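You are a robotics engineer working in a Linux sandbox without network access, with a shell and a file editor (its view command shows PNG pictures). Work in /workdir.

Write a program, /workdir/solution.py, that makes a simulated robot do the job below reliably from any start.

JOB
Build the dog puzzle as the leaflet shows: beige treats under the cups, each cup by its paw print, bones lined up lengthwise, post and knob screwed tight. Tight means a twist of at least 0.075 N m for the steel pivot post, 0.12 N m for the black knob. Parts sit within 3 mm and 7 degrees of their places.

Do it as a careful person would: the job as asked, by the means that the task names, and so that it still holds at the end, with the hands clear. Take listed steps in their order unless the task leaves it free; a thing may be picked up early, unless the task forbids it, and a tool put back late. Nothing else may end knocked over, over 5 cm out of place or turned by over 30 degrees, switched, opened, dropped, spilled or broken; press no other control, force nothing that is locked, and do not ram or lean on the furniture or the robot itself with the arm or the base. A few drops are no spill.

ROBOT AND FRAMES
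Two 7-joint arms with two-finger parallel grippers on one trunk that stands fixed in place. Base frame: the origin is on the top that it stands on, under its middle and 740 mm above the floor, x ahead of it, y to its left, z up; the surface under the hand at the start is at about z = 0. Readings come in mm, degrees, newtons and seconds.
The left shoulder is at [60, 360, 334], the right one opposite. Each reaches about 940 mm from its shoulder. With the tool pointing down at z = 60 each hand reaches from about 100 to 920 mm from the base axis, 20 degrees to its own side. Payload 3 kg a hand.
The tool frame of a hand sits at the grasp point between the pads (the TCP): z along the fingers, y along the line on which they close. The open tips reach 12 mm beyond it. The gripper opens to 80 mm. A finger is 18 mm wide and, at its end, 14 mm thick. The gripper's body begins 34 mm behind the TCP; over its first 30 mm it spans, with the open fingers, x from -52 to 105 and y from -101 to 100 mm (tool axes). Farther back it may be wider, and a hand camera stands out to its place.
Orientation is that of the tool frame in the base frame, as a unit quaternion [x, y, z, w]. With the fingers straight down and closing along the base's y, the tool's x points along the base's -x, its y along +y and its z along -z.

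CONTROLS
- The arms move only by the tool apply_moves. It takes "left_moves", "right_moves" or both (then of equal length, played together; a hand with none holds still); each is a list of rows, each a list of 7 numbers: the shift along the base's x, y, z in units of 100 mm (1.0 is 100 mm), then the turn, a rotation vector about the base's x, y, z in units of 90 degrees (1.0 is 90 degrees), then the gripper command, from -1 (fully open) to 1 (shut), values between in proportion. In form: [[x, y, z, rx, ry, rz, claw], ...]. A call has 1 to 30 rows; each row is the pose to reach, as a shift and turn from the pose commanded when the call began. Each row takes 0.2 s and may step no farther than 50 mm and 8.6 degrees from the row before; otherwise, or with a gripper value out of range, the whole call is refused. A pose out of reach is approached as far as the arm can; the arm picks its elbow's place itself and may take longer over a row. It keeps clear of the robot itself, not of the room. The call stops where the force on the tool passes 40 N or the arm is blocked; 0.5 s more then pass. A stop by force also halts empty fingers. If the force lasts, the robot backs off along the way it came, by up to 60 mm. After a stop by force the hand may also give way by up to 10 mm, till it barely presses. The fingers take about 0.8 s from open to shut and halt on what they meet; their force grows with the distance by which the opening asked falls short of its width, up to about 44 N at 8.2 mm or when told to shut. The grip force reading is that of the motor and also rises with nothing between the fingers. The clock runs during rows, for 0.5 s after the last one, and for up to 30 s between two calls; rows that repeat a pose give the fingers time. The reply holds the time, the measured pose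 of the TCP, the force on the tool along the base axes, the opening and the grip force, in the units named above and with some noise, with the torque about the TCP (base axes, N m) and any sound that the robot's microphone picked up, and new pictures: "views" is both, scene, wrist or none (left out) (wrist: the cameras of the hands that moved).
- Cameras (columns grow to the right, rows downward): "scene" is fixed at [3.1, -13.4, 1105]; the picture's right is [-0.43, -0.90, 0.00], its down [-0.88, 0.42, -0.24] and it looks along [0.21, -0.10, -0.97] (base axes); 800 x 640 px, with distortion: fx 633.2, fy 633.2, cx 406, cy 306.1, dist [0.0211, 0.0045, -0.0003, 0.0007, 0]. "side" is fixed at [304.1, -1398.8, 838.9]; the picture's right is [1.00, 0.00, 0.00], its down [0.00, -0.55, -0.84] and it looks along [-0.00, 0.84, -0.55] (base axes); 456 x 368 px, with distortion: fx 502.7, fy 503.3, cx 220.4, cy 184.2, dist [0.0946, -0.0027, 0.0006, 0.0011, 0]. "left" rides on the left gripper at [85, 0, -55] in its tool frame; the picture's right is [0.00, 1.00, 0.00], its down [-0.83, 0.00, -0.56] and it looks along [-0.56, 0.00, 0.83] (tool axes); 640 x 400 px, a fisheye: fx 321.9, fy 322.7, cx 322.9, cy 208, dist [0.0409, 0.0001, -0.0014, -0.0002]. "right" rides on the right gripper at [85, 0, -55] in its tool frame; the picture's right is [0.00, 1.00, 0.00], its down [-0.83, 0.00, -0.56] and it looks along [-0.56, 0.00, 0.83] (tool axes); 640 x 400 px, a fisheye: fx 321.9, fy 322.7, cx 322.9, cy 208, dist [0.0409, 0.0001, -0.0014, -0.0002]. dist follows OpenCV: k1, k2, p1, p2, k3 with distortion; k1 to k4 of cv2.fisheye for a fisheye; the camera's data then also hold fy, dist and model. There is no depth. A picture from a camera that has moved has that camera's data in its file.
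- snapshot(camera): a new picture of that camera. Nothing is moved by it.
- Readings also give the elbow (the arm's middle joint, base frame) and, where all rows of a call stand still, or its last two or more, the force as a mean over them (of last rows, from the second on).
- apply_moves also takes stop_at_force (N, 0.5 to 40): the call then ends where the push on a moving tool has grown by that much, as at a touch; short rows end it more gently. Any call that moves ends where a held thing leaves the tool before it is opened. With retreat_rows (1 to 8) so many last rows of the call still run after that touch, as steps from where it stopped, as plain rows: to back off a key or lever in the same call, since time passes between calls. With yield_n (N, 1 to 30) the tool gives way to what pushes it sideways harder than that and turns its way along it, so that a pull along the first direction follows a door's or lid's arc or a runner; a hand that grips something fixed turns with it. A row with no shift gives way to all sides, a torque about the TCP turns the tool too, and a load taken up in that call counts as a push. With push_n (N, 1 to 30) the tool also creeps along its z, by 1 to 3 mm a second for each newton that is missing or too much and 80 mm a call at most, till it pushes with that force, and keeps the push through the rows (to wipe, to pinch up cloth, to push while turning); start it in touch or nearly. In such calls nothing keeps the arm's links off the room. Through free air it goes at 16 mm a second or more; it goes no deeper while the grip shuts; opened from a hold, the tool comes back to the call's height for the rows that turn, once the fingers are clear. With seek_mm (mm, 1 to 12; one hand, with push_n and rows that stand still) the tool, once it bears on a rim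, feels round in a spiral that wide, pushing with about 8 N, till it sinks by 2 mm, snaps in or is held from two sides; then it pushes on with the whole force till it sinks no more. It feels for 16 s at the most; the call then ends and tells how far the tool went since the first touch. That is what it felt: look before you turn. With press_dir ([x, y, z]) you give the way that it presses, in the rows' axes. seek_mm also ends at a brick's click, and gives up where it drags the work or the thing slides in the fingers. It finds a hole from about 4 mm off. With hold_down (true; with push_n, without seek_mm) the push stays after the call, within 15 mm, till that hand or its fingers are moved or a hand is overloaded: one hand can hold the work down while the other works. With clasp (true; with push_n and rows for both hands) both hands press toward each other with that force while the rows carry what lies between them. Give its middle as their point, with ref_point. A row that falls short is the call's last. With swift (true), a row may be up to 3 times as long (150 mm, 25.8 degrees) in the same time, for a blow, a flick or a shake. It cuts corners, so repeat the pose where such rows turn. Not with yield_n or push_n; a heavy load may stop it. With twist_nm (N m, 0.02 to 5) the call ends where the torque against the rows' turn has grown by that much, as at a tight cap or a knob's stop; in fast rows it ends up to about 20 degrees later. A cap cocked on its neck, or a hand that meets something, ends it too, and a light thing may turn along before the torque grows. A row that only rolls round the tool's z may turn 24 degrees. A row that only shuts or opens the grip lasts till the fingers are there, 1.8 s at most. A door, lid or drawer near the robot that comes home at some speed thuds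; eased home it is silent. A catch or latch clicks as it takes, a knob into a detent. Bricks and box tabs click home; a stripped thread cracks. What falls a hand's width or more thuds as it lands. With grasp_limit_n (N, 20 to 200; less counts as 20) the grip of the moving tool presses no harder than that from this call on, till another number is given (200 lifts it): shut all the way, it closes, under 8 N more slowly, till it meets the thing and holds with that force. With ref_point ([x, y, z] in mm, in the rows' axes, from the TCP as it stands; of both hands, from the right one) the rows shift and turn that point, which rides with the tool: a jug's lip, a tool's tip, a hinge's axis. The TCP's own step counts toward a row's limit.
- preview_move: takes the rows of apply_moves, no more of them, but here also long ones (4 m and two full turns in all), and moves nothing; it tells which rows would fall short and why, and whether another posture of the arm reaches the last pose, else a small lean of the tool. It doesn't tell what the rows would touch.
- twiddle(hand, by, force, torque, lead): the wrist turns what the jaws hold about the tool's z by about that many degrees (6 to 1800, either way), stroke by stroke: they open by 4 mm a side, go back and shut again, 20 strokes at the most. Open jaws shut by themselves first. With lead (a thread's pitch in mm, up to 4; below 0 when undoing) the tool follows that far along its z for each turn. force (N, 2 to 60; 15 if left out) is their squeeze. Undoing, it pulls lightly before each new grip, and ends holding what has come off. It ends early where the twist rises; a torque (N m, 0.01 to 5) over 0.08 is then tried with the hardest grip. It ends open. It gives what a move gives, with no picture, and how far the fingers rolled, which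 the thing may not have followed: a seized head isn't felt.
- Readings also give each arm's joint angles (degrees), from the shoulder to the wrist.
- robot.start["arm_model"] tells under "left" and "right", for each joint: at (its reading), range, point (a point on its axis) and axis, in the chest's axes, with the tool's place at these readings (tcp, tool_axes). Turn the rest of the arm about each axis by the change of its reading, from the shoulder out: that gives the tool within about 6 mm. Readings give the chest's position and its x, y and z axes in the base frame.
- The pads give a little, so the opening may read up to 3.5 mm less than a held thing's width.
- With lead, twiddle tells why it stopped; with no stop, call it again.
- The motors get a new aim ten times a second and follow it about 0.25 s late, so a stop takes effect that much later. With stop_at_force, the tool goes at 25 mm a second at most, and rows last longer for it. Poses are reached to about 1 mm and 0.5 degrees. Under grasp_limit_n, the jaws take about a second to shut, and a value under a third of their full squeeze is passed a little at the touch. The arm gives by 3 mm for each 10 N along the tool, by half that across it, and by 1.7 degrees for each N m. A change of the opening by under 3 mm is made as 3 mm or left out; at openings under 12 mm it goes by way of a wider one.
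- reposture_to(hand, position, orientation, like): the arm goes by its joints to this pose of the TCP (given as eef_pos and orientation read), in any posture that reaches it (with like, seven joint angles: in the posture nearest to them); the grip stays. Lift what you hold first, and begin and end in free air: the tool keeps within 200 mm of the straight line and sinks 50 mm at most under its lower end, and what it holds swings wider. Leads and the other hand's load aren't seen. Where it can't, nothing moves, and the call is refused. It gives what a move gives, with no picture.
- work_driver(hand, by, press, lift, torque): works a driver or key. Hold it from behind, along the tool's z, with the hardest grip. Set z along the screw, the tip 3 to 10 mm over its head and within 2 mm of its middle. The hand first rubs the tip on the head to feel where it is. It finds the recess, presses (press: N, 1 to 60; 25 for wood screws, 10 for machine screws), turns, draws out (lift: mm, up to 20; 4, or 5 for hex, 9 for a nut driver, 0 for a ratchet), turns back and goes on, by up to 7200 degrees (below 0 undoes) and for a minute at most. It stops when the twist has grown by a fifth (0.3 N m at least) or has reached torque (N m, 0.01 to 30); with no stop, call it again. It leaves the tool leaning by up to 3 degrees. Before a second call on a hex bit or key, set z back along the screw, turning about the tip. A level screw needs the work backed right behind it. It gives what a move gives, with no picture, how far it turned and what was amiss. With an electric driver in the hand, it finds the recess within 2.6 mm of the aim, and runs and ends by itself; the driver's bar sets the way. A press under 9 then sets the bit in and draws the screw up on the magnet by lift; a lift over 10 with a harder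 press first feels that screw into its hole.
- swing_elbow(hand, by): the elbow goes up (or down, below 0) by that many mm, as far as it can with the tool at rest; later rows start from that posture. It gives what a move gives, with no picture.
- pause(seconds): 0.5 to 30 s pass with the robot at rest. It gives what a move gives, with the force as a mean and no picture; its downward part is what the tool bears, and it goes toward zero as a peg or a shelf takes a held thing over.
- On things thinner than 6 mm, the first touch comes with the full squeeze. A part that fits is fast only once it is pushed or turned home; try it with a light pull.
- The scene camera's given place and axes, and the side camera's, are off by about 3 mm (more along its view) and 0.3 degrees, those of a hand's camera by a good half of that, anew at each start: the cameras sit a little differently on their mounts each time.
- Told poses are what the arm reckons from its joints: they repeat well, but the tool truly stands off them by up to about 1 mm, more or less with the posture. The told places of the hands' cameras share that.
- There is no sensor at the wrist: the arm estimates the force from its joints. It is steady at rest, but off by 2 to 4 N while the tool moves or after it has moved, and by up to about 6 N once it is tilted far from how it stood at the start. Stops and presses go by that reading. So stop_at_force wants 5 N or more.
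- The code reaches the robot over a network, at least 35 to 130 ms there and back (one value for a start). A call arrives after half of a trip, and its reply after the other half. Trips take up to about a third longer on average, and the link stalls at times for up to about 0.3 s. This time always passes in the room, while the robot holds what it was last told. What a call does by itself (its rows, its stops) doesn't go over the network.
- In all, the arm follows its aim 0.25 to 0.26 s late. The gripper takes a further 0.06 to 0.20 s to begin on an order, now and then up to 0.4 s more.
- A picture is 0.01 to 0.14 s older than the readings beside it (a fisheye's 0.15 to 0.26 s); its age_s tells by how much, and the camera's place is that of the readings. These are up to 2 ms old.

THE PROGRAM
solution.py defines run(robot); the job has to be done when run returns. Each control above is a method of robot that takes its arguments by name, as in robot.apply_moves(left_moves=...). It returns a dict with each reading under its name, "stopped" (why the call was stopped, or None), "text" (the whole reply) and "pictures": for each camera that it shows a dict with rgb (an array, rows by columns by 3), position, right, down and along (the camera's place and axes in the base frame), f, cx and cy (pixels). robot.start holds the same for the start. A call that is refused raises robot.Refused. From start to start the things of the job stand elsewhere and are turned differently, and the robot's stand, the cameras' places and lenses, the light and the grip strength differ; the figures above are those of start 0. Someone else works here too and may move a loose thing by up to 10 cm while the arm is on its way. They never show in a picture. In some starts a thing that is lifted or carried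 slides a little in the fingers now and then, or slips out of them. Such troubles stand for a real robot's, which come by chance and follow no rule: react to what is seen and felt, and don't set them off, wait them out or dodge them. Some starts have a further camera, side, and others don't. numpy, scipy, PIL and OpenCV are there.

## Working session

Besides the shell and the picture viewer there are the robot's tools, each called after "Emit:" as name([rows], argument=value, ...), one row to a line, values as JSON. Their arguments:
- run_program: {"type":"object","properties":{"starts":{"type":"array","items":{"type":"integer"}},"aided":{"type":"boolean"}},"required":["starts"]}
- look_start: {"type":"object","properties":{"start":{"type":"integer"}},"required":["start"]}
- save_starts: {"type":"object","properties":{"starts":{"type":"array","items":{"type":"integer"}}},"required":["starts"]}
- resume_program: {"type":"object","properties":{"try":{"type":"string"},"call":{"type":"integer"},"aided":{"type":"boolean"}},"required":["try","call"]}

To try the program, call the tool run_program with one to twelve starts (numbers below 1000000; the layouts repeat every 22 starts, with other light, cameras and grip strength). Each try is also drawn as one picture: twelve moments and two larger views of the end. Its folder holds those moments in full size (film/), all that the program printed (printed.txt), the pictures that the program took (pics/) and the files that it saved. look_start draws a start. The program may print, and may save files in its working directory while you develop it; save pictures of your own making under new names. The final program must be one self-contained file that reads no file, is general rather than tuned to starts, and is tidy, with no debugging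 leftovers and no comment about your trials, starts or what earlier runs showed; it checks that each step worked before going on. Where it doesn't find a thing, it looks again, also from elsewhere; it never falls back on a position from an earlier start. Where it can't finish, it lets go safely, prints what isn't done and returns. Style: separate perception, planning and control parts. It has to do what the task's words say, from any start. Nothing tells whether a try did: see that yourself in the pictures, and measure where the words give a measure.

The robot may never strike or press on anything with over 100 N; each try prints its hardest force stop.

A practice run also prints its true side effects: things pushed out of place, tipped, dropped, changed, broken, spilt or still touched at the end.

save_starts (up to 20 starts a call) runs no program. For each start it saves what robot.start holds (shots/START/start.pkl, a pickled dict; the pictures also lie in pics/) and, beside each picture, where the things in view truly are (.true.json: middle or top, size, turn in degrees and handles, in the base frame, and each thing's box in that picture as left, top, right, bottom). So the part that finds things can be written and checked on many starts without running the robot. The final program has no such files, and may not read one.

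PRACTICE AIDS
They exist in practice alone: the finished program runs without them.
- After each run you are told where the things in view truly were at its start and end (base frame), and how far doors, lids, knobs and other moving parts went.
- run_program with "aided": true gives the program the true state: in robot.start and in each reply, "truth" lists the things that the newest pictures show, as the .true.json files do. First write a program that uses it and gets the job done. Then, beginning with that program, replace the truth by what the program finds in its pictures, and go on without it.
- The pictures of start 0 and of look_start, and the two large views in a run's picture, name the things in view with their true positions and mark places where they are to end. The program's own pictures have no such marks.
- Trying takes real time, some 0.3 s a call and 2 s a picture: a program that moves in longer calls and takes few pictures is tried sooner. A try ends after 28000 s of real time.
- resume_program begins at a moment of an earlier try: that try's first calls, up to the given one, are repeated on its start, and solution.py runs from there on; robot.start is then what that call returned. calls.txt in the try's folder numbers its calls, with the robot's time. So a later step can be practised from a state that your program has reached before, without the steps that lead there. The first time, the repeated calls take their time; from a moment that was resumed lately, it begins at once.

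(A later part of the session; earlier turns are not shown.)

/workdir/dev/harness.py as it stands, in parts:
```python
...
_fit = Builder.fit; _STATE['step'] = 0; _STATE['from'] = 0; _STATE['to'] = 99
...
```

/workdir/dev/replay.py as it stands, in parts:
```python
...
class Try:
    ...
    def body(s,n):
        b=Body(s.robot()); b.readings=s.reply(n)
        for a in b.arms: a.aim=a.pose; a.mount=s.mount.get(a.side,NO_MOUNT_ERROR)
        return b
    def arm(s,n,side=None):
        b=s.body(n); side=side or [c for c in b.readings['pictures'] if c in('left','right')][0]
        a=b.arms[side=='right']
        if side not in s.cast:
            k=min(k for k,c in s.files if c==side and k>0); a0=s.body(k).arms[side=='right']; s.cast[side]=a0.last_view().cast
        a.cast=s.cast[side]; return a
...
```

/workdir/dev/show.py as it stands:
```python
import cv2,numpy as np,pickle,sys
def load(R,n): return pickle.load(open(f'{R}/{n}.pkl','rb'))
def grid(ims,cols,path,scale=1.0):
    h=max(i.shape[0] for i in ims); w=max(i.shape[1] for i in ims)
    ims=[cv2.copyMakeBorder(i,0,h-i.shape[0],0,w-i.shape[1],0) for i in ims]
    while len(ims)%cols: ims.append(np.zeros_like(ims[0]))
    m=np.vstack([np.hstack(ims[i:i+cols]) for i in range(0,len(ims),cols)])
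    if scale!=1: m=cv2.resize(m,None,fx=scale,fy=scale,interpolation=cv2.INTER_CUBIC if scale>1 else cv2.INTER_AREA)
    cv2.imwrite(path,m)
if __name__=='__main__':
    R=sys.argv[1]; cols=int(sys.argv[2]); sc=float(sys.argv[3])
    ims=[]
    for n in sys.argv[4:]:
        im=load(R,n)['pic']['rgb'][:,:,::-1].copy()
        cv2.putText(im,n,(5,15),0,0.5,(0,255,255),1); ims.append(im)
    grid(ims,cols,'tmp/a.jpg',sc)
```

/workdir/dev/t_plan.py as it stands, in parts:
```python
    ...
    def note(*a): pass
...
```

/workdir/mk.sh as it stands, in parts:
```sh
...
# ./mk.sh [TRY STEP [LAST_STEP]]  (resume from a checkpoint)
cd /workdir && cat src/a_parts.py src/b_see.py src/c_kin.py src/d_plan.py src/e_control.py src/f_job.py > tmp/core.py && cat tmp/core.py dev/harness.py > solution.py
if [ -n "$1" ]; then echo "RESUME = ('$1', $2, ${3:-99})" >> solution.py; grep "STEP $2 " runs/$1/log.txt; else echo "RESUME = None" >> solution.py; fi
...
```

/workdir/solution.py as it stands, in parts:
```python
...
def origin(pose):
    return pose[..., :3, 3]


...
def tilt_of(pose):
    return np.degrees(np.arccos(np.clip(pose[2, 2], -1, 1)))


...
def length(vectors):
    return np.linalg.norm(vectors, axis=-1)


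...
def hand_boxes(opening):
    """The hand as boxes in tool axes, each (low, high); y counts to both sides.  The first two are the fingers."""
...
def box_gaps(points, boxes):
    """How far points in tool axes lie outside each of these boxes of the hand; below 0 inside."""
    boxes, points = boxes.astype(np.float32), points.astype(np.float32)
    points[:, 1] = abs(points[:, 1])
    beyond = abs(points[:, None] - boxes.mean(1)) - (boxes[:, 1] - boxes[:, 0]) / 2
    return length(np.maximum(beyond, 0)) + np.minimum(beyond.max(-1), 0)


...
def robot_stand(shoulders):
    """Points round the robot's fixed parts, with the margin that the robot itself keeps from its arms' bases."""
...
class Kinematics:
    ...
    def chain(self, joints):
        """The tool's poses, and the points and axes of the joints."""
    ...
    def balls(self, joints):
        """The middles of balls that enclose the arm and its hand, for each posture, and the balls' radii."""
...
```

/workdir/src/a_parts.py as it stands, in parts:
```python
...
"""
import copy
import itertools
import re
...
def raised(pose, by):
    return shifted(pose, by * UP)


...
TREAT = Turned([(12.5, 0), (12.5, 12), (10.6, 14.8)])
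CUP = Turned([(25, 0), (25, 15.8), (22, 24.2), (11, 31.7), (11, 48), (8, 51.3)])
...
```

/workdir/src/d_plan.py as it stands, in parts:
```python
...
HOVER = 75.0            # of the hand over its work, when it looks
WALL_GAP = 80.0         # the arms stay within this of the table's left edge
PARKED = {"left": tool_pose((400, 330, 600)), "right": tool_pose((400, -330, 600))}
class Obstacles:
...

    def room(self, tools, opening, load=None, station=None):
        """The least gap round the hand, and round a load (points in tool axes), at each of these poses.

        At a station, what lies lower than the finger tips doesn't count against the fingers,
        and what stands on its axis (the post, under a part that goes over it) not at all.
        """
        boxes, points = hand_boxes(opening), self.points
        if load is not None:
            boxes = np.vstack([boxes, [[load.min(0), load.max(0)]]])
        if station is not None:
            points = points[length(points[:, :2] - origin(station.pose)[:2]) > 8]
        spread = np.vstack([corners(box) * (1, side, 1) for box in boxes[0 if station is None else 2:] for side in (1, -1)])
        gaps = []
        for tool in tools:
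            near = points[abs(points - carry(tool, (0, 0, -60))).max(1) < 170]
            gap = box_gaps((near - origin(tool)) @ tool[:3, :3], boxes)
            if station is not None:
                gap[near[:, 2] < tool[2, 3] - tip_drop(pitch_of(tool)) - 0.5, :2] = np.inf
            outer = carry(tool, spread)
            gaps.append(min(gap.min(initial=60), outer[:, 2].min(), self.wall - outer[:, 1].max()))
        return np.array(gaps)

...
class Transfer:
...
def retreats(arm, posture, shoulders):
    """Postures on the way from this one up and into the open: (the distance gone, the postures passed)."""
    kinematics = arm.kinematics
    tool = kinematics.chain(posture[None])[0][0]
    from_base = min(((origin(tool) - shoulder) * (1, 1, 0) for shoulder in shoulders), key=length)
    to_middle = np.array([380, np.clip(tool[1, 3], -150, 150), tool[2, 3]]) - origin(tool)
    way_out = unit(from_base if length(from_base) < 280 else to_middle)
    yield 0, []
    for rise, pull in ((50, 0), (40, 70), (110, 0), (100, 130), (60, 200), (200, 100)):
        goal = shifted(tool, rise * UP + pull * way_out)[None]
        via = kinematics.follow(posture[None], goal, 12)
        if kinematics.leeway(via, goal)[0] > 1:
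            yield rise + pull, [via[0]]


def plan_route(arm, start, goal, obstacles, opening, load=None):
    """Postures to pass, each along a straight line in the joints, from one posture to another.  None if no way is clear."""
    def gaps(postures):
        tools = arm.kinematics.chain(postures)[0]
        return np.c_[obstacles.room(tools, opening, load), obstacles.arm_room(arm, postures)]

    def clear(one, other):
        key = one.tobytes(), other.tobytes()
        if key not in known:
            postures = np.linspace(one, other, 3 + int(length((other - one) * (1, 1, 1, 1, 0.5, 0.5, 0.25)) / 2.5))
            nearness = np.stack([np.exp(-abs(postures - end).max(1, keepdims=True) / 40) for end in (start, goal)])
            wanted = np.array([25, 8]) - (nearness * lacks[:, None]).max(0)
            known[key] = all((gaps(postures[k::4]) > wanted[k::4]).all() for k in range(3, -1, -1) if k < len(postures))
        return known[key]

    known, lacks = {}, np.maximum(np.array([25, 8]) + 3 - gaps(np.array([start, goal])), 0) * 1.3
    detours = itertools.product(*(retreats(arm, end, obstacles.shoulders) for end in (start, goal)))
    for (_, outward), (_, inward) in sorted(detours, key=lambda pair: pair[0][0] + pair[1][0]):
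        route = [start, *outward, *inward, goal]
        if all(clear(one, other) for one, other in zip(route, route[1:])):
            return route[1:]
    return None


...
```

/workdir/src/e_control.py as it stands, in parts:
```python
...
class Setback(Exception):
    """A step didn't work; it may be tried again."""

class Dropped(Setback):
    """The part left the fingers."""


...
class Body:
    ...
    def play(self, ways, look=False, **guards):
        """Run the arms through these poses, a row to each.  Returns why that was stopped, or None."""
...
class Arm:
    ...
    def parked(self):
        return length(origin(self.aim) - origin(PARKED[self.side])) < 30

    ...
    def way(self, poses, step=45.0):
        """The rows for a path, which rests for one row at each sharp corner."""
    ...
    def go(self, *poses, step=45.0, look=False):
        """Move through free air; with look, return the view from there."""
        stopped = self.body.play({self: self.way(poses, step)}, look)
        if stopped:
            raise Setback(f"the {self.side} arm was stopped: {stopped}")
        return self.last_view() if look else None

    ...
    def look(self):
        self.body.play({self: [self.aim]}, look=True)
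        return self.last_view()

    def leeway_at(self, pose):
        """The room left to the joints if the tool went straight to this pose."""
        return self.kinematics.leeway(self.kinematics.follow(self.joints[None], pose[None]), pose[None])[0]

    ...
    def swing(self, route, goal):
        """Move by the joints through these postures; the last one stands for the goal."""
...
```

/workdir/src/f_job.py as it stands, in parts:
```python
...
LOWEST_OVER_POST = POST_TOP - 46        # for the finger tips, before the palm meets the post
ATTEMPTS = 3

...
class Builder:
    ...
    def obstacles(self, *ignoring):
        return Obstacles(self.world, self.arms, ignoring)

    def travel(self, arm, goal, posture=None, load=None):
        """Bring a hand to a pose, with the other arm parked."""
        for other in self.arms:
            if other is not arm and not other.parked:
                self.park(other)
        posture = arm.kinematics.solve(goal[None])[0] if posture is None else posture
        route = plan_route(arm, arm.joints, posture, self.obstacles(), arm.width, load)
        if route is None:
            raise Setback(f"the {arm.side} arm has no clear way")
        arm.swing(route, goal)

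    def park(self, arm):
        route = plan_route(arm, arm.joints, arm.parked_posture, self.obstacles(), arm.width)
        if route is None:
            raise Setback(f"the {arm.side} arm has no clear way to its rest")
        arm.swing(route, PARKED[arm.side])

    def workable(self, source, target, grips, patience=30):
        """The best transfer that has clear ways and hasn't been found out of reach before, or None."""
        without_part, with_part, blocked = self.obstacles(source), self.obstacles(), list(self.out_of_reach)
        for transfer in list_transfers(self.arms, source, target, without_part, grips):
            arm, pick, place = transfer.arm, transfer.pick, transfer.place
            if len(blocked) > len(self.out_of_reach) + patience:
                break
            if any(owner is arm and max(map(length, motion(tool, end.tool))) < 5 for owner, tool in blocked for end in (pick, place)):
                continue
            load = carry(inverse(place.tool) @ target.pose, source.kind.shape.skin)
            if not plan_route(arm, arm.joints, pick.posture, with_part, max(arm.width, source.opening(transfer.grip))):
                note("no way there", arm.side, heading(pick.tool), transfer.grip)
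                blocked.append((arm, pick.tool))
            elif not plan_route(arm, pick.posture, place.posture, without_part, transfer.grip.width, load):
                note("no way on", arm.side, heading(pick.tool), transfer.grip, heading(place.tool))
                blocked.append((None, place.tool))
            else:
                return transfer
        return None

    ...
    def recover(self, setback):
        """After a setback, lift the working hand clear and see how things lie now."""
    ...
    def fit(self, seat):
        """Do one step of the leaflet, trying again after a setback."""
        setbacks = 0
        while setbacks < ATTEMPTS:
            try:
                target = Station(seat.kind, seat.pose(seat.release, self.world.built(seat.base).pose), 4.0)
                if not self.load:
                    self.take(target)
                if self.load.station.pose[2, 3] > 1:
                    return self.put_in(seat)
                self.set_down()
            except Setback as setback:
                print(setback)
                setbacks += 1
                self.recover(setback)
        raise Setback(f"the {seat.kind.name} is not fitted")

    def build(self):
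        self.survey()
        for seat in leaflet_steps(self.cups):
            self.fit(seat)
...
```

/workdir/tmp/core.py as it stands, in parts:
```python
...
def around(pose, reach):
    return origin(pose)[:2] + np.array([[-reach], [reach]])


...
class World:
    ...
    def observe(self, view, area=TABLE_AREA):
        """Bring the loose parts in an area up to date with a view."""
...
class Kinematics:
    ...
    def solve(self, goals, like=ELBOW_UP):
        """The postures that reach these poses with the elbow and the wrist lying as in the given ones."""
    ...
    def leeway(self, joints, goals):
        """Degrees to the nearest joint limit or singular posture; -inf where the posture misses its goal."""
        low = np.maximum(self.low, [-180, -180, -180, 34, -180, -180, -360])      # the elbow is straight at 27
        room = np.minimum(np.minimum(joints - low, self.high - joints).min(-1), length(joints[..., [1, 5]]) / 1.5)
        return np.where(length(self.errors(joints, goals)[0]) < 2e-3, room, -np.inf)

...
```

```bash
cd /workdir; ls runs | tail -30; cat dev/sum.py; cat dev/replay.py; cat dev/t_plan.py
```

```text
009_start31
009_start32
009_start33
009_start34
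009_start38
009_start40
009_start43
010_start4
011_start10
012_start10
013_start44
013_start45
013_start46
013_start47
013_start48
013_start49
013_start50
013_start51
013_start52
013_start53
013_start54
014_start0
015_start10
016_start10
017_start10
018_start10
019_start10
020_start9
021_start10
022_start4
"""Short summary of tries: odd lines of the log only."""
import sys,glob,re,os
for R in sys.argv[1:]:
  for d in sorted(glob.glob(f'/workdir/runs/{R}*')):
    if not os.path.exists(d+'/log.txt'): print('==',d,'no log'); continue
    L=open(d+'/log.txt').read().split('\n'); print('==',os.path.basename(d)); step=''; out=[]
    for l in L:
        w=l.split(); num=lambda t:[float(x) for x in re.findall(r'-?\d+\.\d+',t)]
        if len(w)<3 or not l.startswith('#'): continue
        k=w[2]; v=num(l); odd=False
        if k=='STEP': step=l.split('STEP')[1]; continue
        if k=='calib': odd=len(v)>6 and v[6]<.9
        elif k=='plan': odd=v[3]>25 or 'direct' not in l; l=re.sub(r'Grip\(width=[^,]*, ','(',l).replace('offset','o').replace('pitch','p').replace('side','s').replace('skew','k')
        elif k=='seen': odd=v[3]<.4 or v[4]>5 or 'True' in l
        elif k=='bottom': odd=v[3]<.55
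        elif k=='held': odd=max(map(abs,v[:3]))>2.2 or max(map(abs,v[3:6]))>2 or v[6]<.35
        elif k=='base': odd=max(map(abs,v[:3]))>1.8 or abs(v[3])>1 or v[4]<.7
        elif k=='lower': odd=abs(v[0])>2.5
        elif k=='rest': odd=max(map(abs,v[:2]))>2.6 or abs(v[2])>2.8 or abs(v[3])>2 or v[4]<.55
        elif k=='post': odd=v[3]>2.5 or v[-1]<.55
        elif k=='grip': odd=False
        elif k=='twiddle': odd=w[3]=='True'; l=' '.join(w[:5])+' '+str(v[1:4])
        elif k=='no': odd=False
        else: odd=True
        if odd: out.append(f'{step[:12]:12}|'+l[:170])
    print('\n'.join(out[:int(os.environ.get('N',30))]+(['...']+out[-2:] if len(out)>int(os.environ.get('N',30)) else [])))
"""Offline access to a try: rec(R)[n] = (name, kwargs, reply) of call n; view(R,n,side) builds a View."""
import sys,glob,pickle,os,re; sys.path.insert(0,'/workdir/dev'); sys.path.insert(0,'/workdir')
import numpy as np, cv2
src=open('/workdir/tmp/core.py').read()
def note(*a): print(*[np.round(v,2) if isinstance(v,(np.ndarray,float)) else v for v in a])
exec(src)
from show import grid
np.set_printoptions(precision=2,suppress=True,linewidth=190)
class Try:
    def __init__(s,R):
        s.R=glob.glob(f'/workdir/runs/{R}*')[0]; s.rec=pickle.load(open(s.R+'/rec.pkl','rb')); s.log=open(s.R+'/log.txt').read().split('\n')
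        s.files={}; cnt={}
        fs={c:sorted(glob.glob(f'{s.R}/pics/*_{c}.png'),key=lambda f:int(os.path.basename(f).split('_')[0])) for c in('left','right','scene','side')}
        for n,(name,kw,rep) in enumerate(s.rec):
            if isinstance(rep,dict):
                for c in rep.get('pictures',{}):
                    k=cnt.get(c,0); cnt[c]=k+1
                    if k<len(fs[c]): s.files[n,c]=fs[c][k]
        s.mount={}; s.cast={}
        for l in s.log:
            m=re.search(r'calib (\w+) \[([^\]]*)\]',l)
            if m: s.mount[m[1]]=np.array(m[2].split(),float)
    def reply(s,n):
        rep=dict(s.rec[n][2]); rep['pictures']={c:dict(p,rgb=cv2.imread(s.files[n,c])[:,:,::-1].copy()) for c,p in rep.get('pictures',{}).items()}
        return rep
    def robot(s):
        class Rb: start=s.rec[0][2]; Refused=KeyError
        return Rb
    def body(s,n):
        b=Body(s.robot()); b.readings=s.reply(n)
        for a in b.arms: a.aim=a.pose; a.mount=s.mount.get(a.side,NO_MOUNT_ERROR)
        return b
    def arm(s,n,side=None):
        b=s.body(n); side=side or [c for c in b.readings['pictures'] if c in('left','right')][0]
        a=b.arms[side=='right']
        if side not in s.cast:
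            k=min(k for k,c in s.files if c==side and k>0); a0=s.body(k).arms[side=='right']; s.cast[side]=a0.last_view().cast
        a.cast=s.cast[side]; return a
    def view(s,n,side=None):
        a=s.arm(n,side); v=a.last_view(); v.rgb=a.body.readings['pictures'][a.side]['rgb']; return v
    def truth(s,n,name=''):
        return [t for t in s.rec[n][2].get('truth',[]) if name in t['name']]
    def calls(s,pat): return [int(l.split()[0][1:]) for l in s.log if re.search(pat,l) and l.startswith('#')]
def crop(v,pts,size=400,m=12,marks=None,mask=False):
    uv=v.project(pts); uv=np.clip(uv,0,(639,399))
    lo=np.maximum(uv.min(0).astype(int)-m,0); hi=uv.max(0).astype(int)+m
    S=size/max(hi-lo); rgb=v.rgb.astype(np.float32)
    if mask: rgb=rgb*(0.6+0.4*(v.clear==FAR)[...,None])
    im=cv2.resize(rgb[lo[1]:hi[1],lo[0]:hi[0],::-1],None,fx=S,fy=S,interpolation=cv2.INTER_CUBIC)
    im=np.clip(im*min(3,235/np.percentile(im,99.5)),0,255).astype(np.uint8)
    for k,mk in enumerate(marks or []):
        for p in (v.project(mk)-lo+.5)*S-.5: cv2.circle(im,(int(round(p[0])),int(round(p[1]))),1,[(255,0,255),(0,255,0),(255,255,0)][k],-1)
    return im
def edges_of(v,shape,pose): return carry(pose,v.visible_edges(shape,pose)[0][:,:3])
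def full(v,mask=True): return (v.rgb[:,:,::-1]*((0.55+0.45*(v.clear==FAR)[...,None]) if mask else 1)).astype(np.uint8)
"""Offline planning over the 22 layouts, from the true places (the untold parts are found in the scene picture or guessed)."""
import sys; sys.path.insert(0,'dev')
from replay import *
import json,time
KN={k.name.split()[0]:k for k in (BEIGE,BROWN,*CUPS,ORANGE,TEAL,WHITE)}
def layout(s):
    T={}
    for f in glob.glob(f'shots/{s}/pics/*.true.json'):
        for t in json.load(open(f))['things']: T[(t['name'],tuple(t['centre']))]=t
    parts=[]
    for (n,c),t in T.items():
        if 'board' in n: b=upright((c[0],c[1],0),t['yaw'])
        else: parts.append(Part(KN[n.split()[0]],upright((c[0],c[1],0),t['yaw'])))
    return b,parts
def make(s):
    st=pickle.load(open(f'shots/{s}/start.pkl','rb'))
    class Rb: start=st; Refused=KeyError
    B=Builder(Rb); b,parts=layout(s); by=b[1,3]
    foot=np.array([(533,y) for y in np.arange(by-535,by-95,10)]); leaf=np.vstack([lifted(foot+(z*.53,0),z) for z in np.arange(0,275,15)])
    B.world=W=World(b,max(448,by+660),leaf)
    v=B.body.view(st['pictures']['scene']); W.observe(v)
    extra=[p for k in (BLOCK,SPACER,COLLAR,KNOB) for p in W.best(k) if not any(overlap(p,q) for q in parts)]
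    W.loose=parts+extra
    r=dict(st)
    for a in B.arms:
        a.aim=PARKED[a.side]; r[a.side+'_joint angles']=a.parked_posture
    B.body.readings=r
    return B
if __name__=='__main__':
  for s in map(int,sys.argv[1:]):
    B=make(s); W=B.world; b=W.board; out=[]; t0=time.time()
    Arm.first_shortfall=lambda *a:None
    B.make_way=lambda a:None
    def note(*a): pass
    import replay; replay.note=note
    seats=leaflet_steps((CUPS[0],CUPS[3],CUPS[1],CUPS[2]))
    for seat in seats:
        k=seat.kind; nm=k.name[:3]
        if not W.best(k): out.append(nm+':unseen')
        for it in range(3):
            if not W.best(k): break
            try: part,tr,stn=B.plan(W.best(k),Station(k,seat.pose(seat.release,W.built(seat.base).pose),4.0))
            except Setback as e: out.append(f'{nm}:FAIL{origin(W.best(k)[0].pose)[:2].round()}'); break
            staged=stn.pose[2,3]<1
            if tr.cost>14 or staged or (k in(POST,KNOB) and tr.grip.pitch): out.append(f"{nm}:{tr.arm.side[0]}{tr.grip.pitch}{'o%d'%tr.grip.offset if tr.grip.offset else ''}{'W' if tr.grip.side else ''}{'K' if tr.grip.skew else ''}{'F' if abs(tr.pick.posture[4])>110 else ''}{'s' if abs(tr.pick.posture[2])>25 else ''}{'S' if abs(tr.place.posture[2])>25 else ''}c{tr.cost:.0f}"+(f'->{origin(stn.pose)[:2].round()}' if staged else ''))
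            W.forget(part); W.post_in_block&=k is not POST
            if not staged: break
            W.loose.append(Part(k,stn.pose))
        W.fitted.append(Part(k,seat.pose(seat.rest,W.built(seat.base).pose)))
    print(s,origin(b.pose)[:2],f'{time.time()-t0:.0f}s',*out,flush=True)
```

```bash
cd /workdir && cut -c1-260 runs/022_start4/log.txt | tail -40; ls runs/022_start4
```

```text
    ~~~~~~~~~~~^^^^^^^^^^^^^^^^^^^^^^^^^^^^^^^^^^^^^^^^^^^^^^^^^^^^^^^^^^^^^^^^^^^^
  File "solution.py", line 1422, in travel
    arm.swing(route, goal)
    ~~~~~~~~~^^^^^^^^^^^^^
  File "solution.py", line 1277, in swing
    stopped = self.body.call("reposture_to", hand=self.side, position=origin(pose).tolist(), like=posture.tolist(),
              ~~~~~~~~~~~~~~^^^^^^^^^^^^^^^^^^^^^^^^^^^^^^^^^^^^^^^^^^^^^^^^^^^^^^^^^^^^^^^^^^^^^^^^^^^^^^^^^^^^^^^
                             orientation=Rotation.from_matrix(pose[:3, :3]).as_quat().tolist())["stopped"]
                             ^^^^^^^^^^^^^^^^^^^^^^^^^^^^^^^^^^^^^^^^^^^^^^^^^^^^^^^^^^^^^^^^^^
  File "solution.py", line 1143, in call
    raise Setback(f"{control} was refused: {refusal}") from refusal
<run_path>.Setback: reposture_to was refused: it found no way there; nothing moved

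During handling of the above exception, another exception occurred:

Traceback (most recent call last):
  File "solution.py", line 1776, in run
    try: _run(_Rec(robot))
         ~~~~^^^^^^^^^^^^^
  File "solution.py", line 1769, in _run
    _run0(robot)
    ~~~~~^^^^^^^
  File "solution.py", line 1705, in run
    Builder(robot).build()
    ~~~~~~~~~~~~~~~~~~~~^^
  File "solution.py", line 1699, in build
    self.fit(seat)
    ~~~~~~~~^^^^^^
  File "solution.py", line 1757, in _fit_saved
    return _fit(self, seat)
  File "solution.py", line 1693, in fit
    self.recover(setback)
    ~~~~~~~~~~~~^^^^^^^^^
  File "solution.py", line 1676, in recover
    view = arm.go(raised(arm.aim, np.clip(200 - arm.aim[2, 3], 0, 120)), step=20, look=True)
  File "solution.py", line 1240, in go
    raise Setback(f"the {self.side} arm was stopped: {stopped}")
<run_path>.Setback: the left arm was stopped: the arm fell short

#68 t163 END real 150.00 cpu 49.28
calls.txt
check.pkl
film
film.png
log.txt
pics
printed.txt
rec.pkl
solution.py
```

```bash
cd /workdir && grep '^#' runs/022_start4/log.txt | cut -c1-260 | tail -24; python3 - <<'E'
import sys; sys.path.insert(0,'dev')
from replay import *
T=Try('022_start4')
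for n in range(58,69):
    name,kw,rep=T.rec[n]
    if isinstance(rep,dict): print(n,name,np.round(rep['left_eef_pos'],1) if 'left_eef_pos' in rep else '',np.round(rep.get('left_joint angles',[]),1),rep.get('stopped'), np.round(kw.get('like',[]),1))
    else: print(n,name,kw,rep)
print(T.rec[68][2]['text'][:600])
m=T.rec[0][2]['arm_model']['left']; print(m['range'])
E
```

```text
#52 t128 lower False 0.28 [0.1 0.2 0.3] [0.7 -0.8 0.8]
#55 t132 rest beige treat [-0.3 -1.2 2.1] 0.00 0.64 1.00
#55 t132 STEP 2 beige treat
#55 t132 no way on left -105.00 Grip(width=25, pitch=13, offset=-6, side=np.float64(0.0), skew=0.0) -90.00
#55 t132 no way on left -115.00 Grip(width=25, pitch=13, offset=-9, side=np.float64(24.0), skew=0.0) -90.00
#55 t132 no way on left -110.00 Grip(width=25, pitch=13, offset=-9, side=np.float64(24.0), skew=0.0) -90.00
#55 t132 no way on left -105.00 Grip(width=25, pitch=13, offset=-9, side=np.float64(24.0), skew=0.0) -90.00
#55 t132 no way on left -100.00 Grip(width=25, pitch=13, offset=-9, side=np.float64(24.0), skew=0.0) -90.00
#55 t132 no way on left -95.00 Grip(width=25, pitch=13, offset=-9, side=np.float64(24.0), skew=0.0) -90.00
#55 t132 no way on left -120.00 Grip(width=25, pitch=13, offset=-9, side=np.float64(24.0), skew=0.0) -90.00
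#55 t132 no way on left -135.00 Grip(width=25, pitch=13, offset=-9, side=np.float64(-24.0), skew=0.0) 60.00
#55 t132 no way on left -105.00 Grip(width=25, pitch=16, offset=0.0, side=0.0, skew=0.0) -90.00
#55 t132 no way on left -125.00 Grip(width=25, pitch=13, offset=-9, side=np.float64(24.0), skew=0.0) -90.00
#55 t132 no way on left -130.00 Grip(width=25, pitch=13, offset=-9, side=np.float64(-24.0), skew=0.0) 60.00
#55 t132 no way on left -90.00 Grip(width=25, pitch=13, offset=-9, side=np.float64(24.0), skew=0.0) -90.00
#55 t132 no way on left -165.00 Grip(width=25, pitch=13, offset=-6, side=np.float64(0.0), skew=0.0) 60.00
#55 t132 plan beige treat [149.0 476.4 0.0] left 59.85 -115.00 Grip(width=25, pitch=13, offset=-9, side=np.float64(24.0), skew=0.0) [-10.3 11.8 -46.9 160.5 -156.3 -26.3 -15.2] 150.00 direct
#60 t152 seen [148.2 475.7 0.0] 0.56 1.10 False
#63 t156 bottom [148.4 475.6 0.1] 0.79 1.00 [-4.9 -24.4 19.6]
#64 t159 grip 22.40 16.90
#67 t162 REFUSED reposture_to it found no way there; nothing moved
#67 t162 PRINT reposture_to was refused: it found no way there; nothing moved
#68 t163 CRASH Traceback (most recent call last):
#68 t163 END real 150.00 cpu 49.28
58 reposture_to [535.7 656.2 360.7] [ -5.8 -10.3 -20.6 135.5 -77.9  37.5  -5.2] None [ -2.6 -10.6 -23.4 135.6 -78.2  38.1  -5.2]
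59 reposture_to [174.2 474.5  92.5] [  -9.9   12.   -47.7  160.6 -155.8  -26.3  -16.3] None [ -10.3   11.8  -46.9  160.5 -156.3  -26.3  -15.2]
60 apply_moves [174.4 474.6  92.4] [ -10.    12.2  -47.6  160.5 -155.6  -26.5  -16.4] None []
61 preview_move  [] None []
62 apply_moves [173.4 473.1  36.7] [ -30.9   22.1  -31.6  161.3 -136.4  -17.6  -40.5] None []
63 apply_moves [174.3 473.7  18.1] [ -40.1   24.8  -24.   161.  -131.4  -13.8  -47.1] None []
64 apply_moves [174.2 473.7  18. ] [ -40.    24.8  -24.1  161.  -131.4  -13.8  -47. ] None []
65 apply_moves [174.1 473.5  48. ] [ -25.6   20.4  -36.1  161.4 -139.1  -19.7  -36.8] None []
66 apply_moves [173.4 473.6  93. ] [  -7.4   12.3  -50.4  160.9 -154.8  -26.4  -17.2] None []
67 reposture_to {'hand': 'left', 'position': [481.614685652018, 480.30086110166144, 93.17783669828373], 'like': [-28.370375028875884, 11.053930998482869, 7.103168602990845, 148.26594102163625, -84.85224834576643, 13.737654934991792, -100.49604847205138], 'orientation': [0.9670317033472189, 0.15980493927977316, 0.13891220548643257, -0.14147602365793205]} it found no way there; nothing moved
68 apply_moves [174.2 473.6 130.6] [  30.7    6.   -85.5  160.7 -164.8  -32.6   -4. ] None []
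time_s: 163.4
left_eef_pos: [174.2, 473.6, 130.6]
left_orientation: [0.838, 0.535, -0.095, 0.061]
left_wrist_force: [-0.5, 1.1, -1.0]
left_torque: [-0.36, -0.14, -0.16]
left_gripper_width: 22.4
left_finger_force: 16.9
left_joint angles: [30.7, 6.0, -85.5, 160.7, -164.8, -32.6, -4.0]
left_elbow: [136.0, 410.9, 648.1]
left hand out of reach, approached as far as the arm can: row 3 (row 3: joint 5, 6 at its end (1 is at the shoulder); short by 16.0 mm and 0.0 degrees)
right_eef_pos: [400.6, -329.6, 599.7]
right_orientation: [0.001, 1.0, -0.001, 0.0]
right_wrist_force: [0.6, 0.0, -0.2]
right_torqu
[[-164.0, 164.0], [-99.0, 99.0], [-164.0, 164.0], [6.0, 174.0], [-164.0, 164.0], [-33.0, 179.0], [-209.0, 119.0]]
```

View /workdir/runs/022_start4/film.png

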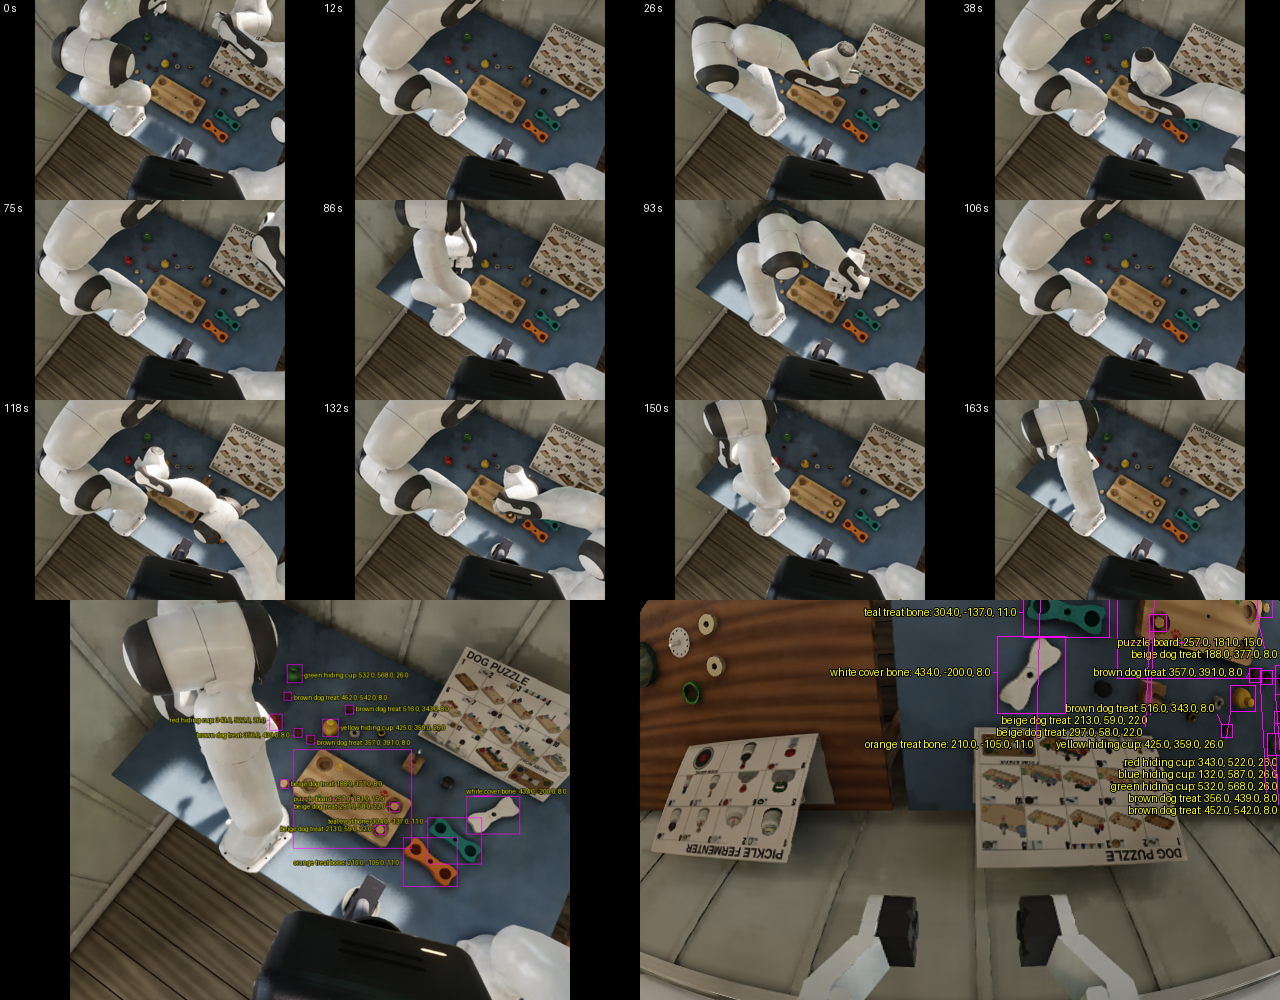

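```bash
cd /workdir && cat > /tmp/d4.py <<'E'
import sys; sys.path.insert(0,'dev')
from replay import *
T=Try('022_start4'); b=T.body(66); a=b.arms[0]; K=a.kinematics
sh=[x.kinematics.shoulder for x in b.arms]; P=robot_stand(sh)
def prof(q0,q1,op):
    Q=np.linspace(q0,q1,15); tools=K.chain(Q)[0]
    for q,t in zip(Q,tools):
        g=box_gaps((P-origin(t))@t[:3,:3],hand_boxes(op)).min(0)
        m,r=K.balls(q); d=length(m[0][8:,None]-m[0][None,:8])-r[8:,None]-r[:8]
        print(origin(t).round(),'tilt',round(180-tilt_of(t)),'stand',g.round(),'own',d.min(1).round()[[8,11,12,13,14,15,16,17,20,21]])
prof(a.joints,np.array(T.rec[67][1]['like']),22)
print()
prof(T.body(59).arms[0].joints,T.body(58).arms[0].joints,80)
E
python3 /tmp/d4.py; for d in runs/013_start4[4-9]; do stat -c '%y %n' $d/solution.py $d/log.txt; done; tail -1 runs/013_start44/log.txt
```

```text
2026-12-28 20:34:37.099651912 +0000 runs/013_start44/solution.py
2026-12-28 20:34:56.637990260 +0000 runs/013_start44/log.txt
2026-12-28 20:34:52.004525797 +0000 runs/013_start45/solution.py
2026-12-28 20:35:13.570396641 +0000 runs/013_start45/log.txt
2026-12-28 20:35:07.914576299 +0000 runs/013_start46/solution.py
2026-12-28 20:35:29.608449697 +0000 runs/013_start46/log.txt
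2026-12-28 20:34:53.870455044 +0000 runs/013_start47/solution.py
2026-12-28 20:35:16.708026362 +0000 runs/013_start47/log.txt
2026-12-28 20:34:39.137380691 +0000 runs/013_start48/solution.py
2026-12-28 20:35:25.545880513 +0000 runs/013_start48/log.txt
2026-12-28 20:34:38.435299270 +0000 runs/013_start49/solution.py
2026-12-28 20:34:58.539477937 +0000 runs/013_start49/log.txt
#8 t25 END real 18.73 cpu 2.11Traceback (most recent call last):
  File "/tmp/d4.py", line 11, in <module>
    prof(a.joints,np.array(T.rec[67][1]['like']),22)
    ~~~~^^^^^^^^^^^^^^^^^^^^^^^^^^^^^^^^^^^^^^^^^^^^
  File "/tmp/d4.py", line 10, in prof
    print(origin(t).round(),'tilt',round(180-tilt_of(t)),'stand',g.round(),'own',d.min(1).round()[[8,11,12,13,14,15,16,17,20,21]])
                                                                                 ~~~~~~~~~~~~~~~~^^^^^^^^^^^^^^^^^^^^^^^^^^^^^^^^
IndexError: index 21 is out of bounds for axis 0 with size 21
```

```bash
cd /workdir && sed -i 's/,20,21\]/,19,20]/' /tmp/d4.py && python3 /tmp/d4.py; stat -c '%y %n' runs/013_start*/solution.py | sort
```

```text
[174. 474.  92.] tilt 13 stand [ 41.  42.  35.  39.  19. 125.  95.  49.] own [113.  91.  56.  58.  79. 105. 115. 135. 192. 164.]
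[200. 479.  85.] tilt 9 stand [ 63.  63.  53.  57.  34. 145. 111.  62.] own [122.  93.  68.  75.  99. 125. 136. 155. 212. 185.]
[226. 484.  79.] tilt 6 stand [ 88.  86.  73.  77.  53. 166. 128.  69.] own [132.  97.  82.  93. 119. 146. 157. 176. 233. 206.]
[252. 489.  74.] tilt 4 stand [112. 109.  94.  98.  74. 187. 146.  81.] own [141. 101.  97. 111. 140. 167. 179. 197. 253. 227.]
[278. 492.  70.] tilt 4 stand [136. 131. 114. 118.  93. 207. 165.  95.] own [151. 106. 113. 130. 160. 188. 199. 217. 274. 248.]
[303. 495.  68.] tilt 6 stand [159. 153. 133. 137. 112. 226. 184. 111.] own [161. 111. 129. 149. 180. 208. 220. 238. 294. 268.]
[327. 497.  67.] tilt 9 stand [182. 174. 152. 156. 129. 244. 202. 129.] own [171. 118. 146. 168. 200. 228. 240. 257. 313. 288.]
[351. 499.  68.] tilt 11 stand [204. 195. 170. 174. 147. 263. 219. 146.] own [181. 126. 162. 186. 219. 247. 259. 272. 333. 307.]
[374. 499.  69.] tilt 14 stand [225. 216. 188. 192. 164. 280. 236. 163.] own [192. 134. 175. 200. 233. 265. 278. 288. 352. 323.]
[395. 499.  71.] tilt 16 stand [245. 235. 206. 210. 181. 298. 253. 177.] own [202. 143. 187. 214. 248. 283. 293. 302. 367. 337.]
[415. 497.  75.] tilt 18 stand [263. 253. 223. 227. 197. 315. 269. 192.] own [212. 153. 200. 227. 261. 300. 306. 315. 381. 351.]
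[434. 495.  79.] tilt 20 stand [280. 270. 240. 243. 213. 331. 285. 206.] own [221. 164. 209. 238. 273. 314. 319. 324. 394. 363.]
[452. 491.  83.] tilt 21 stand [296. 285. 255. 259. 228. 346. 300. 221.] own [226. 168. 218. 246. 281. 326. 330. 332. 402. 371.]
[467. 486.  88.] tilt 22 stand [310. 299. 270. 274. 242. 361. 314. 235.] own [230. 173. 227. 254. 288. 336. 337. 339. 410. 377.]
[482. 480.  93.] tilt 23 stand [322. 312. 284. 288. 256. 374. 328. 248.] own [234. 177. 235. 261. 295. 345. 342. 344. 416. 382.]

[174. 475.  92.] tilt 13 stand [ 38.  42.  37.  40.  20. 126.  96.  50.] own [118.  96.  59.  61.  82. 107. 118. 137. 195. 166.]
[213. 496.  88.] tilt 6 stand [ 74.  73.  63.  66.  51. 159. 125.  70.] own [129. 101.  74.  82. 107. 128. 143. 165. 217. 193.]
[252. 517.  88.] tilt 4 stand [113. 106.  93.  89.  89. 192. 156.  89.] own [141. 106.  89. 104. 132. 150. 168. 192. 238. 220.]
[291. 538.  94.] tilt 10 stand [150. 139. 122. 113. 126. 222. 188. 111.] own [153. 113. 107. 126. 157. 172. 193. 219. 257. 246.]
[329. 559. 105.] tilt 17 stand [189. 172. 150. 136. 161. 250. 219. 132.] own [165. 120. 126. 148. 181. 193. 217. 245. 276. 272.]
[364. 578. 121.] tilt 23 stand [226. 206. 178. 160. 196. 276. 249. 156.] own [177. 127. 146. 171. 205. 215. 241. 270. 293. 296.]
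[397. 596. 141.] tilt 29 stand [261. 238. 207. 186. 232. 302. 278. 182.] own [189. 136. 167. 193. 228. 235. 263. 294. 308. 319.]
[427. 612. 164.] tilt 34 stand [294. 270. 237. 213. 267. 326. 305. 209.] own [201. 145. 189. 215. 250. 255. 284. 316. 322. 340.]
[454. 626. 190.] tilt 39 stand [325. 300. 267. 240. 303. 343. 326. 238.] own [212. 156. 211. 237. 271. 273. 304. 336. 334. 360.]
[477. 638. 217.] tilt 43 stand [354. 328. 297. 268. 335. 358. 346. 266.] own [224. 167. 233. 258. 291. 291. 322. 355. 343. 377.]
[496. 647. 246.] tilt 47 stand [380. 355. 320. 296. 358. 371. 365. 292.] own [236. 179. 256. 279. 309. 307. 338. 372. 351. 392.]
[511. 654. 276.] tilt 49 stand [404. 380. 336. 311. 380. 382. 381. 311.] own [248. 191. 278. 298. 325. 321. 352. 386. 357. 404.]
[522. 657. 305.] tilt 51 stand [422. 395. 351. 326. 400. 390. 391. 327.] own [259. 205. 299. 316. 341. 334. 365. 398. 361. 414.]
[531. 658. 334.] tilt 52 stand [432. 406. 365. 340. 419. 394. 400. 344.] own [271. 219. 317. 333. 354. 345. 376. 409. 363. 422.]
[536. 656. 361.] tilt 53 stand [439. 415. 377. 354. 435. 396. 408. 361.] own [282. 234. 334. 349. 366. 355. 385. 416. 363. 427.]
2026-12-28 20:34:37.099651912 +0000 runs/013_start44/solution.py
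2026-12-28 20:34:38.435299270 +0000 runs/013_start49/solution.py
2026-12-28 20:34:38.627450474 +0000 runs/013_start50/solution.py
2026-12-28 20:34:39.137380691 +0000 runs/013_start48/solution.py
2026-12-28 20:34:51.613461941 +0000 runs/013_start53/solution.py
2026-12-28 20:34:52.004525797 +0000 runs/013_start45/solution.py
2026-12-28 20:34:53.870455044 +0000 runs/013_start47/solution.py
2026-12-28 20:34:54.232931672 +0000 runs/013_start52/solution.py
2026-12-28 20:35:07.914576299 +0000 runs/013_start46/solution.py
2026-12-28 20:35:08.144183464 +0000 runs/013_start54/solution.py
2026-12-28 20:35:08.441285984 +0000 runs/013_start51/solution.py
```

```bash
cd /workdir && python3 - <<'E'
import re
p='src/d_plan.py'; s=open(p).read()
s=s.replace('''    def room(self, tools, opening, load=None, station=None):''','''    def room(self, tools, opening, load=None, station=None, floor=0.0):''')
s=s.replace("outer[:, 2].min(), self.wall","outer[:, 2].min() - floor, self.wall")
s=s.replace('''        if kinematics.leeway(via, goal)[0] > 1:
            yield rise + pull, [via[0]]
''','''        if kinematics.leeway(via, goal)[0] > 1:
            yield rise + pull, [via[0]]
    for back, unfold in ((5, 12), (12, 25), (0, 35), (25, 15)):
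        via = posture - (0, back, 0, unfold, 0, 0, 0)
        if via[3] > 40:
            yield 30 + length(origin(kinematics.chain(via[None])[0][0]) - origin(tool)), [via]
''')
s=s.replace('''def plan_route(arm, start, goal, obstacles, opening, load=None):
    """Postures to pass, each along a straight line in the joints, from one posture to another.  None if no way is clear."""''','''def plan_route(arm, start, goal, obstacles, opening, load=None, detour=0):
    """Postures to pass, each along a straight line in the joints, from one posture to another.  None if no way is clear.

    With a detour, the way leaves and nears its ends from at least that far off.
    """''')
s=s.replace("obstacles.room(tools, opening, load), obstacles.arm_room","obstacles.room(tools, opening, load, floor=CLUTTER), obstacles.arm_room")
s=s.replace('''            wanted = np.array([25, 8]) - (nearness * lacks[:, None]).max(0)
''','''            wanted = np.maximum(usual - (nearness * lacks[:, None]).max(0), np.minimum(at_ends.min(0), 4) - 2)
''')
s=s.replace('''    known, lacks = {}, np.maximum(np.array([25, 8]) + 3 - gaps(np.array([start, goal])), 0) * 1.3
    detours = itertools.product(*(retreats(arm, end, obstacles.shoulders) for end in (start, goal)))
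''','''    known, usual, at_ends = {}, np.array([25, 8]), gaps(np.array([start, goal]))
    lacks = np.maximum(usual + 3 - at_ends, 0) * 1.3
    detours = itertools.product(*([way for way in retreats(arm, end, obstacles.shoulders) if way[0] >= detour] for end in (start, goal)))
''')
s=s.replace('''WALL_GAP = 80.0''','''CLUTTER = 40.0          # a travelling hand keeps clear of this height everywhere, for loose parts may have been moved
WALL_GAP = 80.0''')
open(p,'w').write(s)

p='src/e_control.py'; s=open(p).read()
s=s.replace('''class Dropped(Setback):''','''class Declined(Setback):
    """The robot refused a call; nothing has moved."""


class Dropped(Setback):''')
s=s.replace('raise Setback(f"{control} was refused','raise Declined(f"{control} was refused')
open(p,'w').write(s)

p='src/f_job.py'; s=open(p).read()
a=s.index('    def travel(self'); b=s.index('    def workable(')
s=s[:a]+'''    def travel(self, arm, goal, posture=None, load=None):
        """Bring a hand to a pose, with the other arm parked.  Where the robot declines a way, a wider one is tried."""
        for other in self.arms:
            if other is not arm and not other.parked:
                self.park(other)
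        posture = arm.kinematics.solve(goal[None])[0] if posture is None else posture
        for detour in (0, 50, 110, 200):
            route = plan_route(arm, arm.joints, posture, self.obstacles(), arm.width, load, detour)
            if route is None:
                break
            with contextlib.suppress(Declined):
                return arm.swing(route, goal)
        raise Setback(f"the {arm.side} arm has no clear way")

    def park(self, arm):
        self.travel(arm, PARKED[arm.side], arm.parked_posture)

'''+s[b:]
s=s.replace('''        for other in self.arms:
            if other is not arm and not other.parked:
                self.park(other)
        posture = arm''','''        for other in self.arms:
            if other is not arm and not other.parked and goal is not PARKED[arm.side]:
                self.park(other)
        posture = arm''')
s=s.replace('''                view = arm.go(raised(arm.aim, np.clip(200 - arm.aim[2, 3], 0, 120)), step=20, look=True)
                self.world.observe(view, around(arm.pose, 250))
''','''                rises = np.linspace(np.clip(200 - arm.aim[2, 3], 0, 120), 0, 7)
                rise = next((rise for rise in rises if arm.leeway_at(raised(arm.aim, rise)) > 2), 0)
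                self.body.play({arm: arm.way([raised(arm.aim, rise)], 20)})
                self.world.observe(arm.look(), around(arm.pose, 250))
''')
s=s.replace('''                setbacks += 1
                self.recover(setback)
''','''                setbacks += 1
                while setback:
                    try:
                        setback = self.recover(setback)
                    except Dropped as drop:
                        setback = drop
''')
s=s.replace("ATTEMPTS = 3","ATTEMPTS = 4")
open(p,'w').write(s)
p='src/a_parts.py'; s=open(p).read()
s=s.replace("import copy\n","import contextlib\nimport copy\n")
open(p,'w').write(s)

p='dev/harness.py'; s=open(p).read()
s=s.replace('''            return rep
        return g''','''            if 'left the tool' in str(rep.get('stopped')):
                side = kw.get('hand') or ('left' if 'left_moves' in kw else 'right')
                note('SLIP', name, side, rep[side + '_eef_pos'], 'from', [r for _, _, r in _REC[:-1] if isinstance(r, dict) and 'time_s' in r and side + '_eef_pos' in r][-1][side + '_eef_pos'], 'w', rep[side + '_gripper_width'])
            for t in rep.get('truth') or []:
                key = (t['name'], tuple(np.round(np.array(t['centre']) / 10)))
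                if t.get('tilt', 0) > 12 and key not in _TILTED and t['centre'][2] < 70: _TILTED.add(key); note('TILTED', t['name'], t['centre'], t['tilt'], t['yaw'])
            return rep
        return g
_TILTED = set()''')
s=s.replace('''    return _fit(self, seat)
''','''    try: return _fit(self, seat)
    except Setback as e:
        if seat.kind.shape not in (TREAT, CUP) or self.load: raise
        note('FAILED', e)
''')
open(p,'w').write(s)
E
./mk.sh && timeout 500 python3 dev/t_plan.py 4 2
```

```text
1725 tmp/core.py
4 [257. 181.] 45s bei:l13o-6FsSc46 bei:r25o-9Wc36 blu:l-38c14 gre:l-45c22 bro:l-45c18
2 [ 279. -247.] 28s blu:l-45c18 ora:r-38c17 tea:r-38c19 whi:r-38c16 kno:r16Sc34
```

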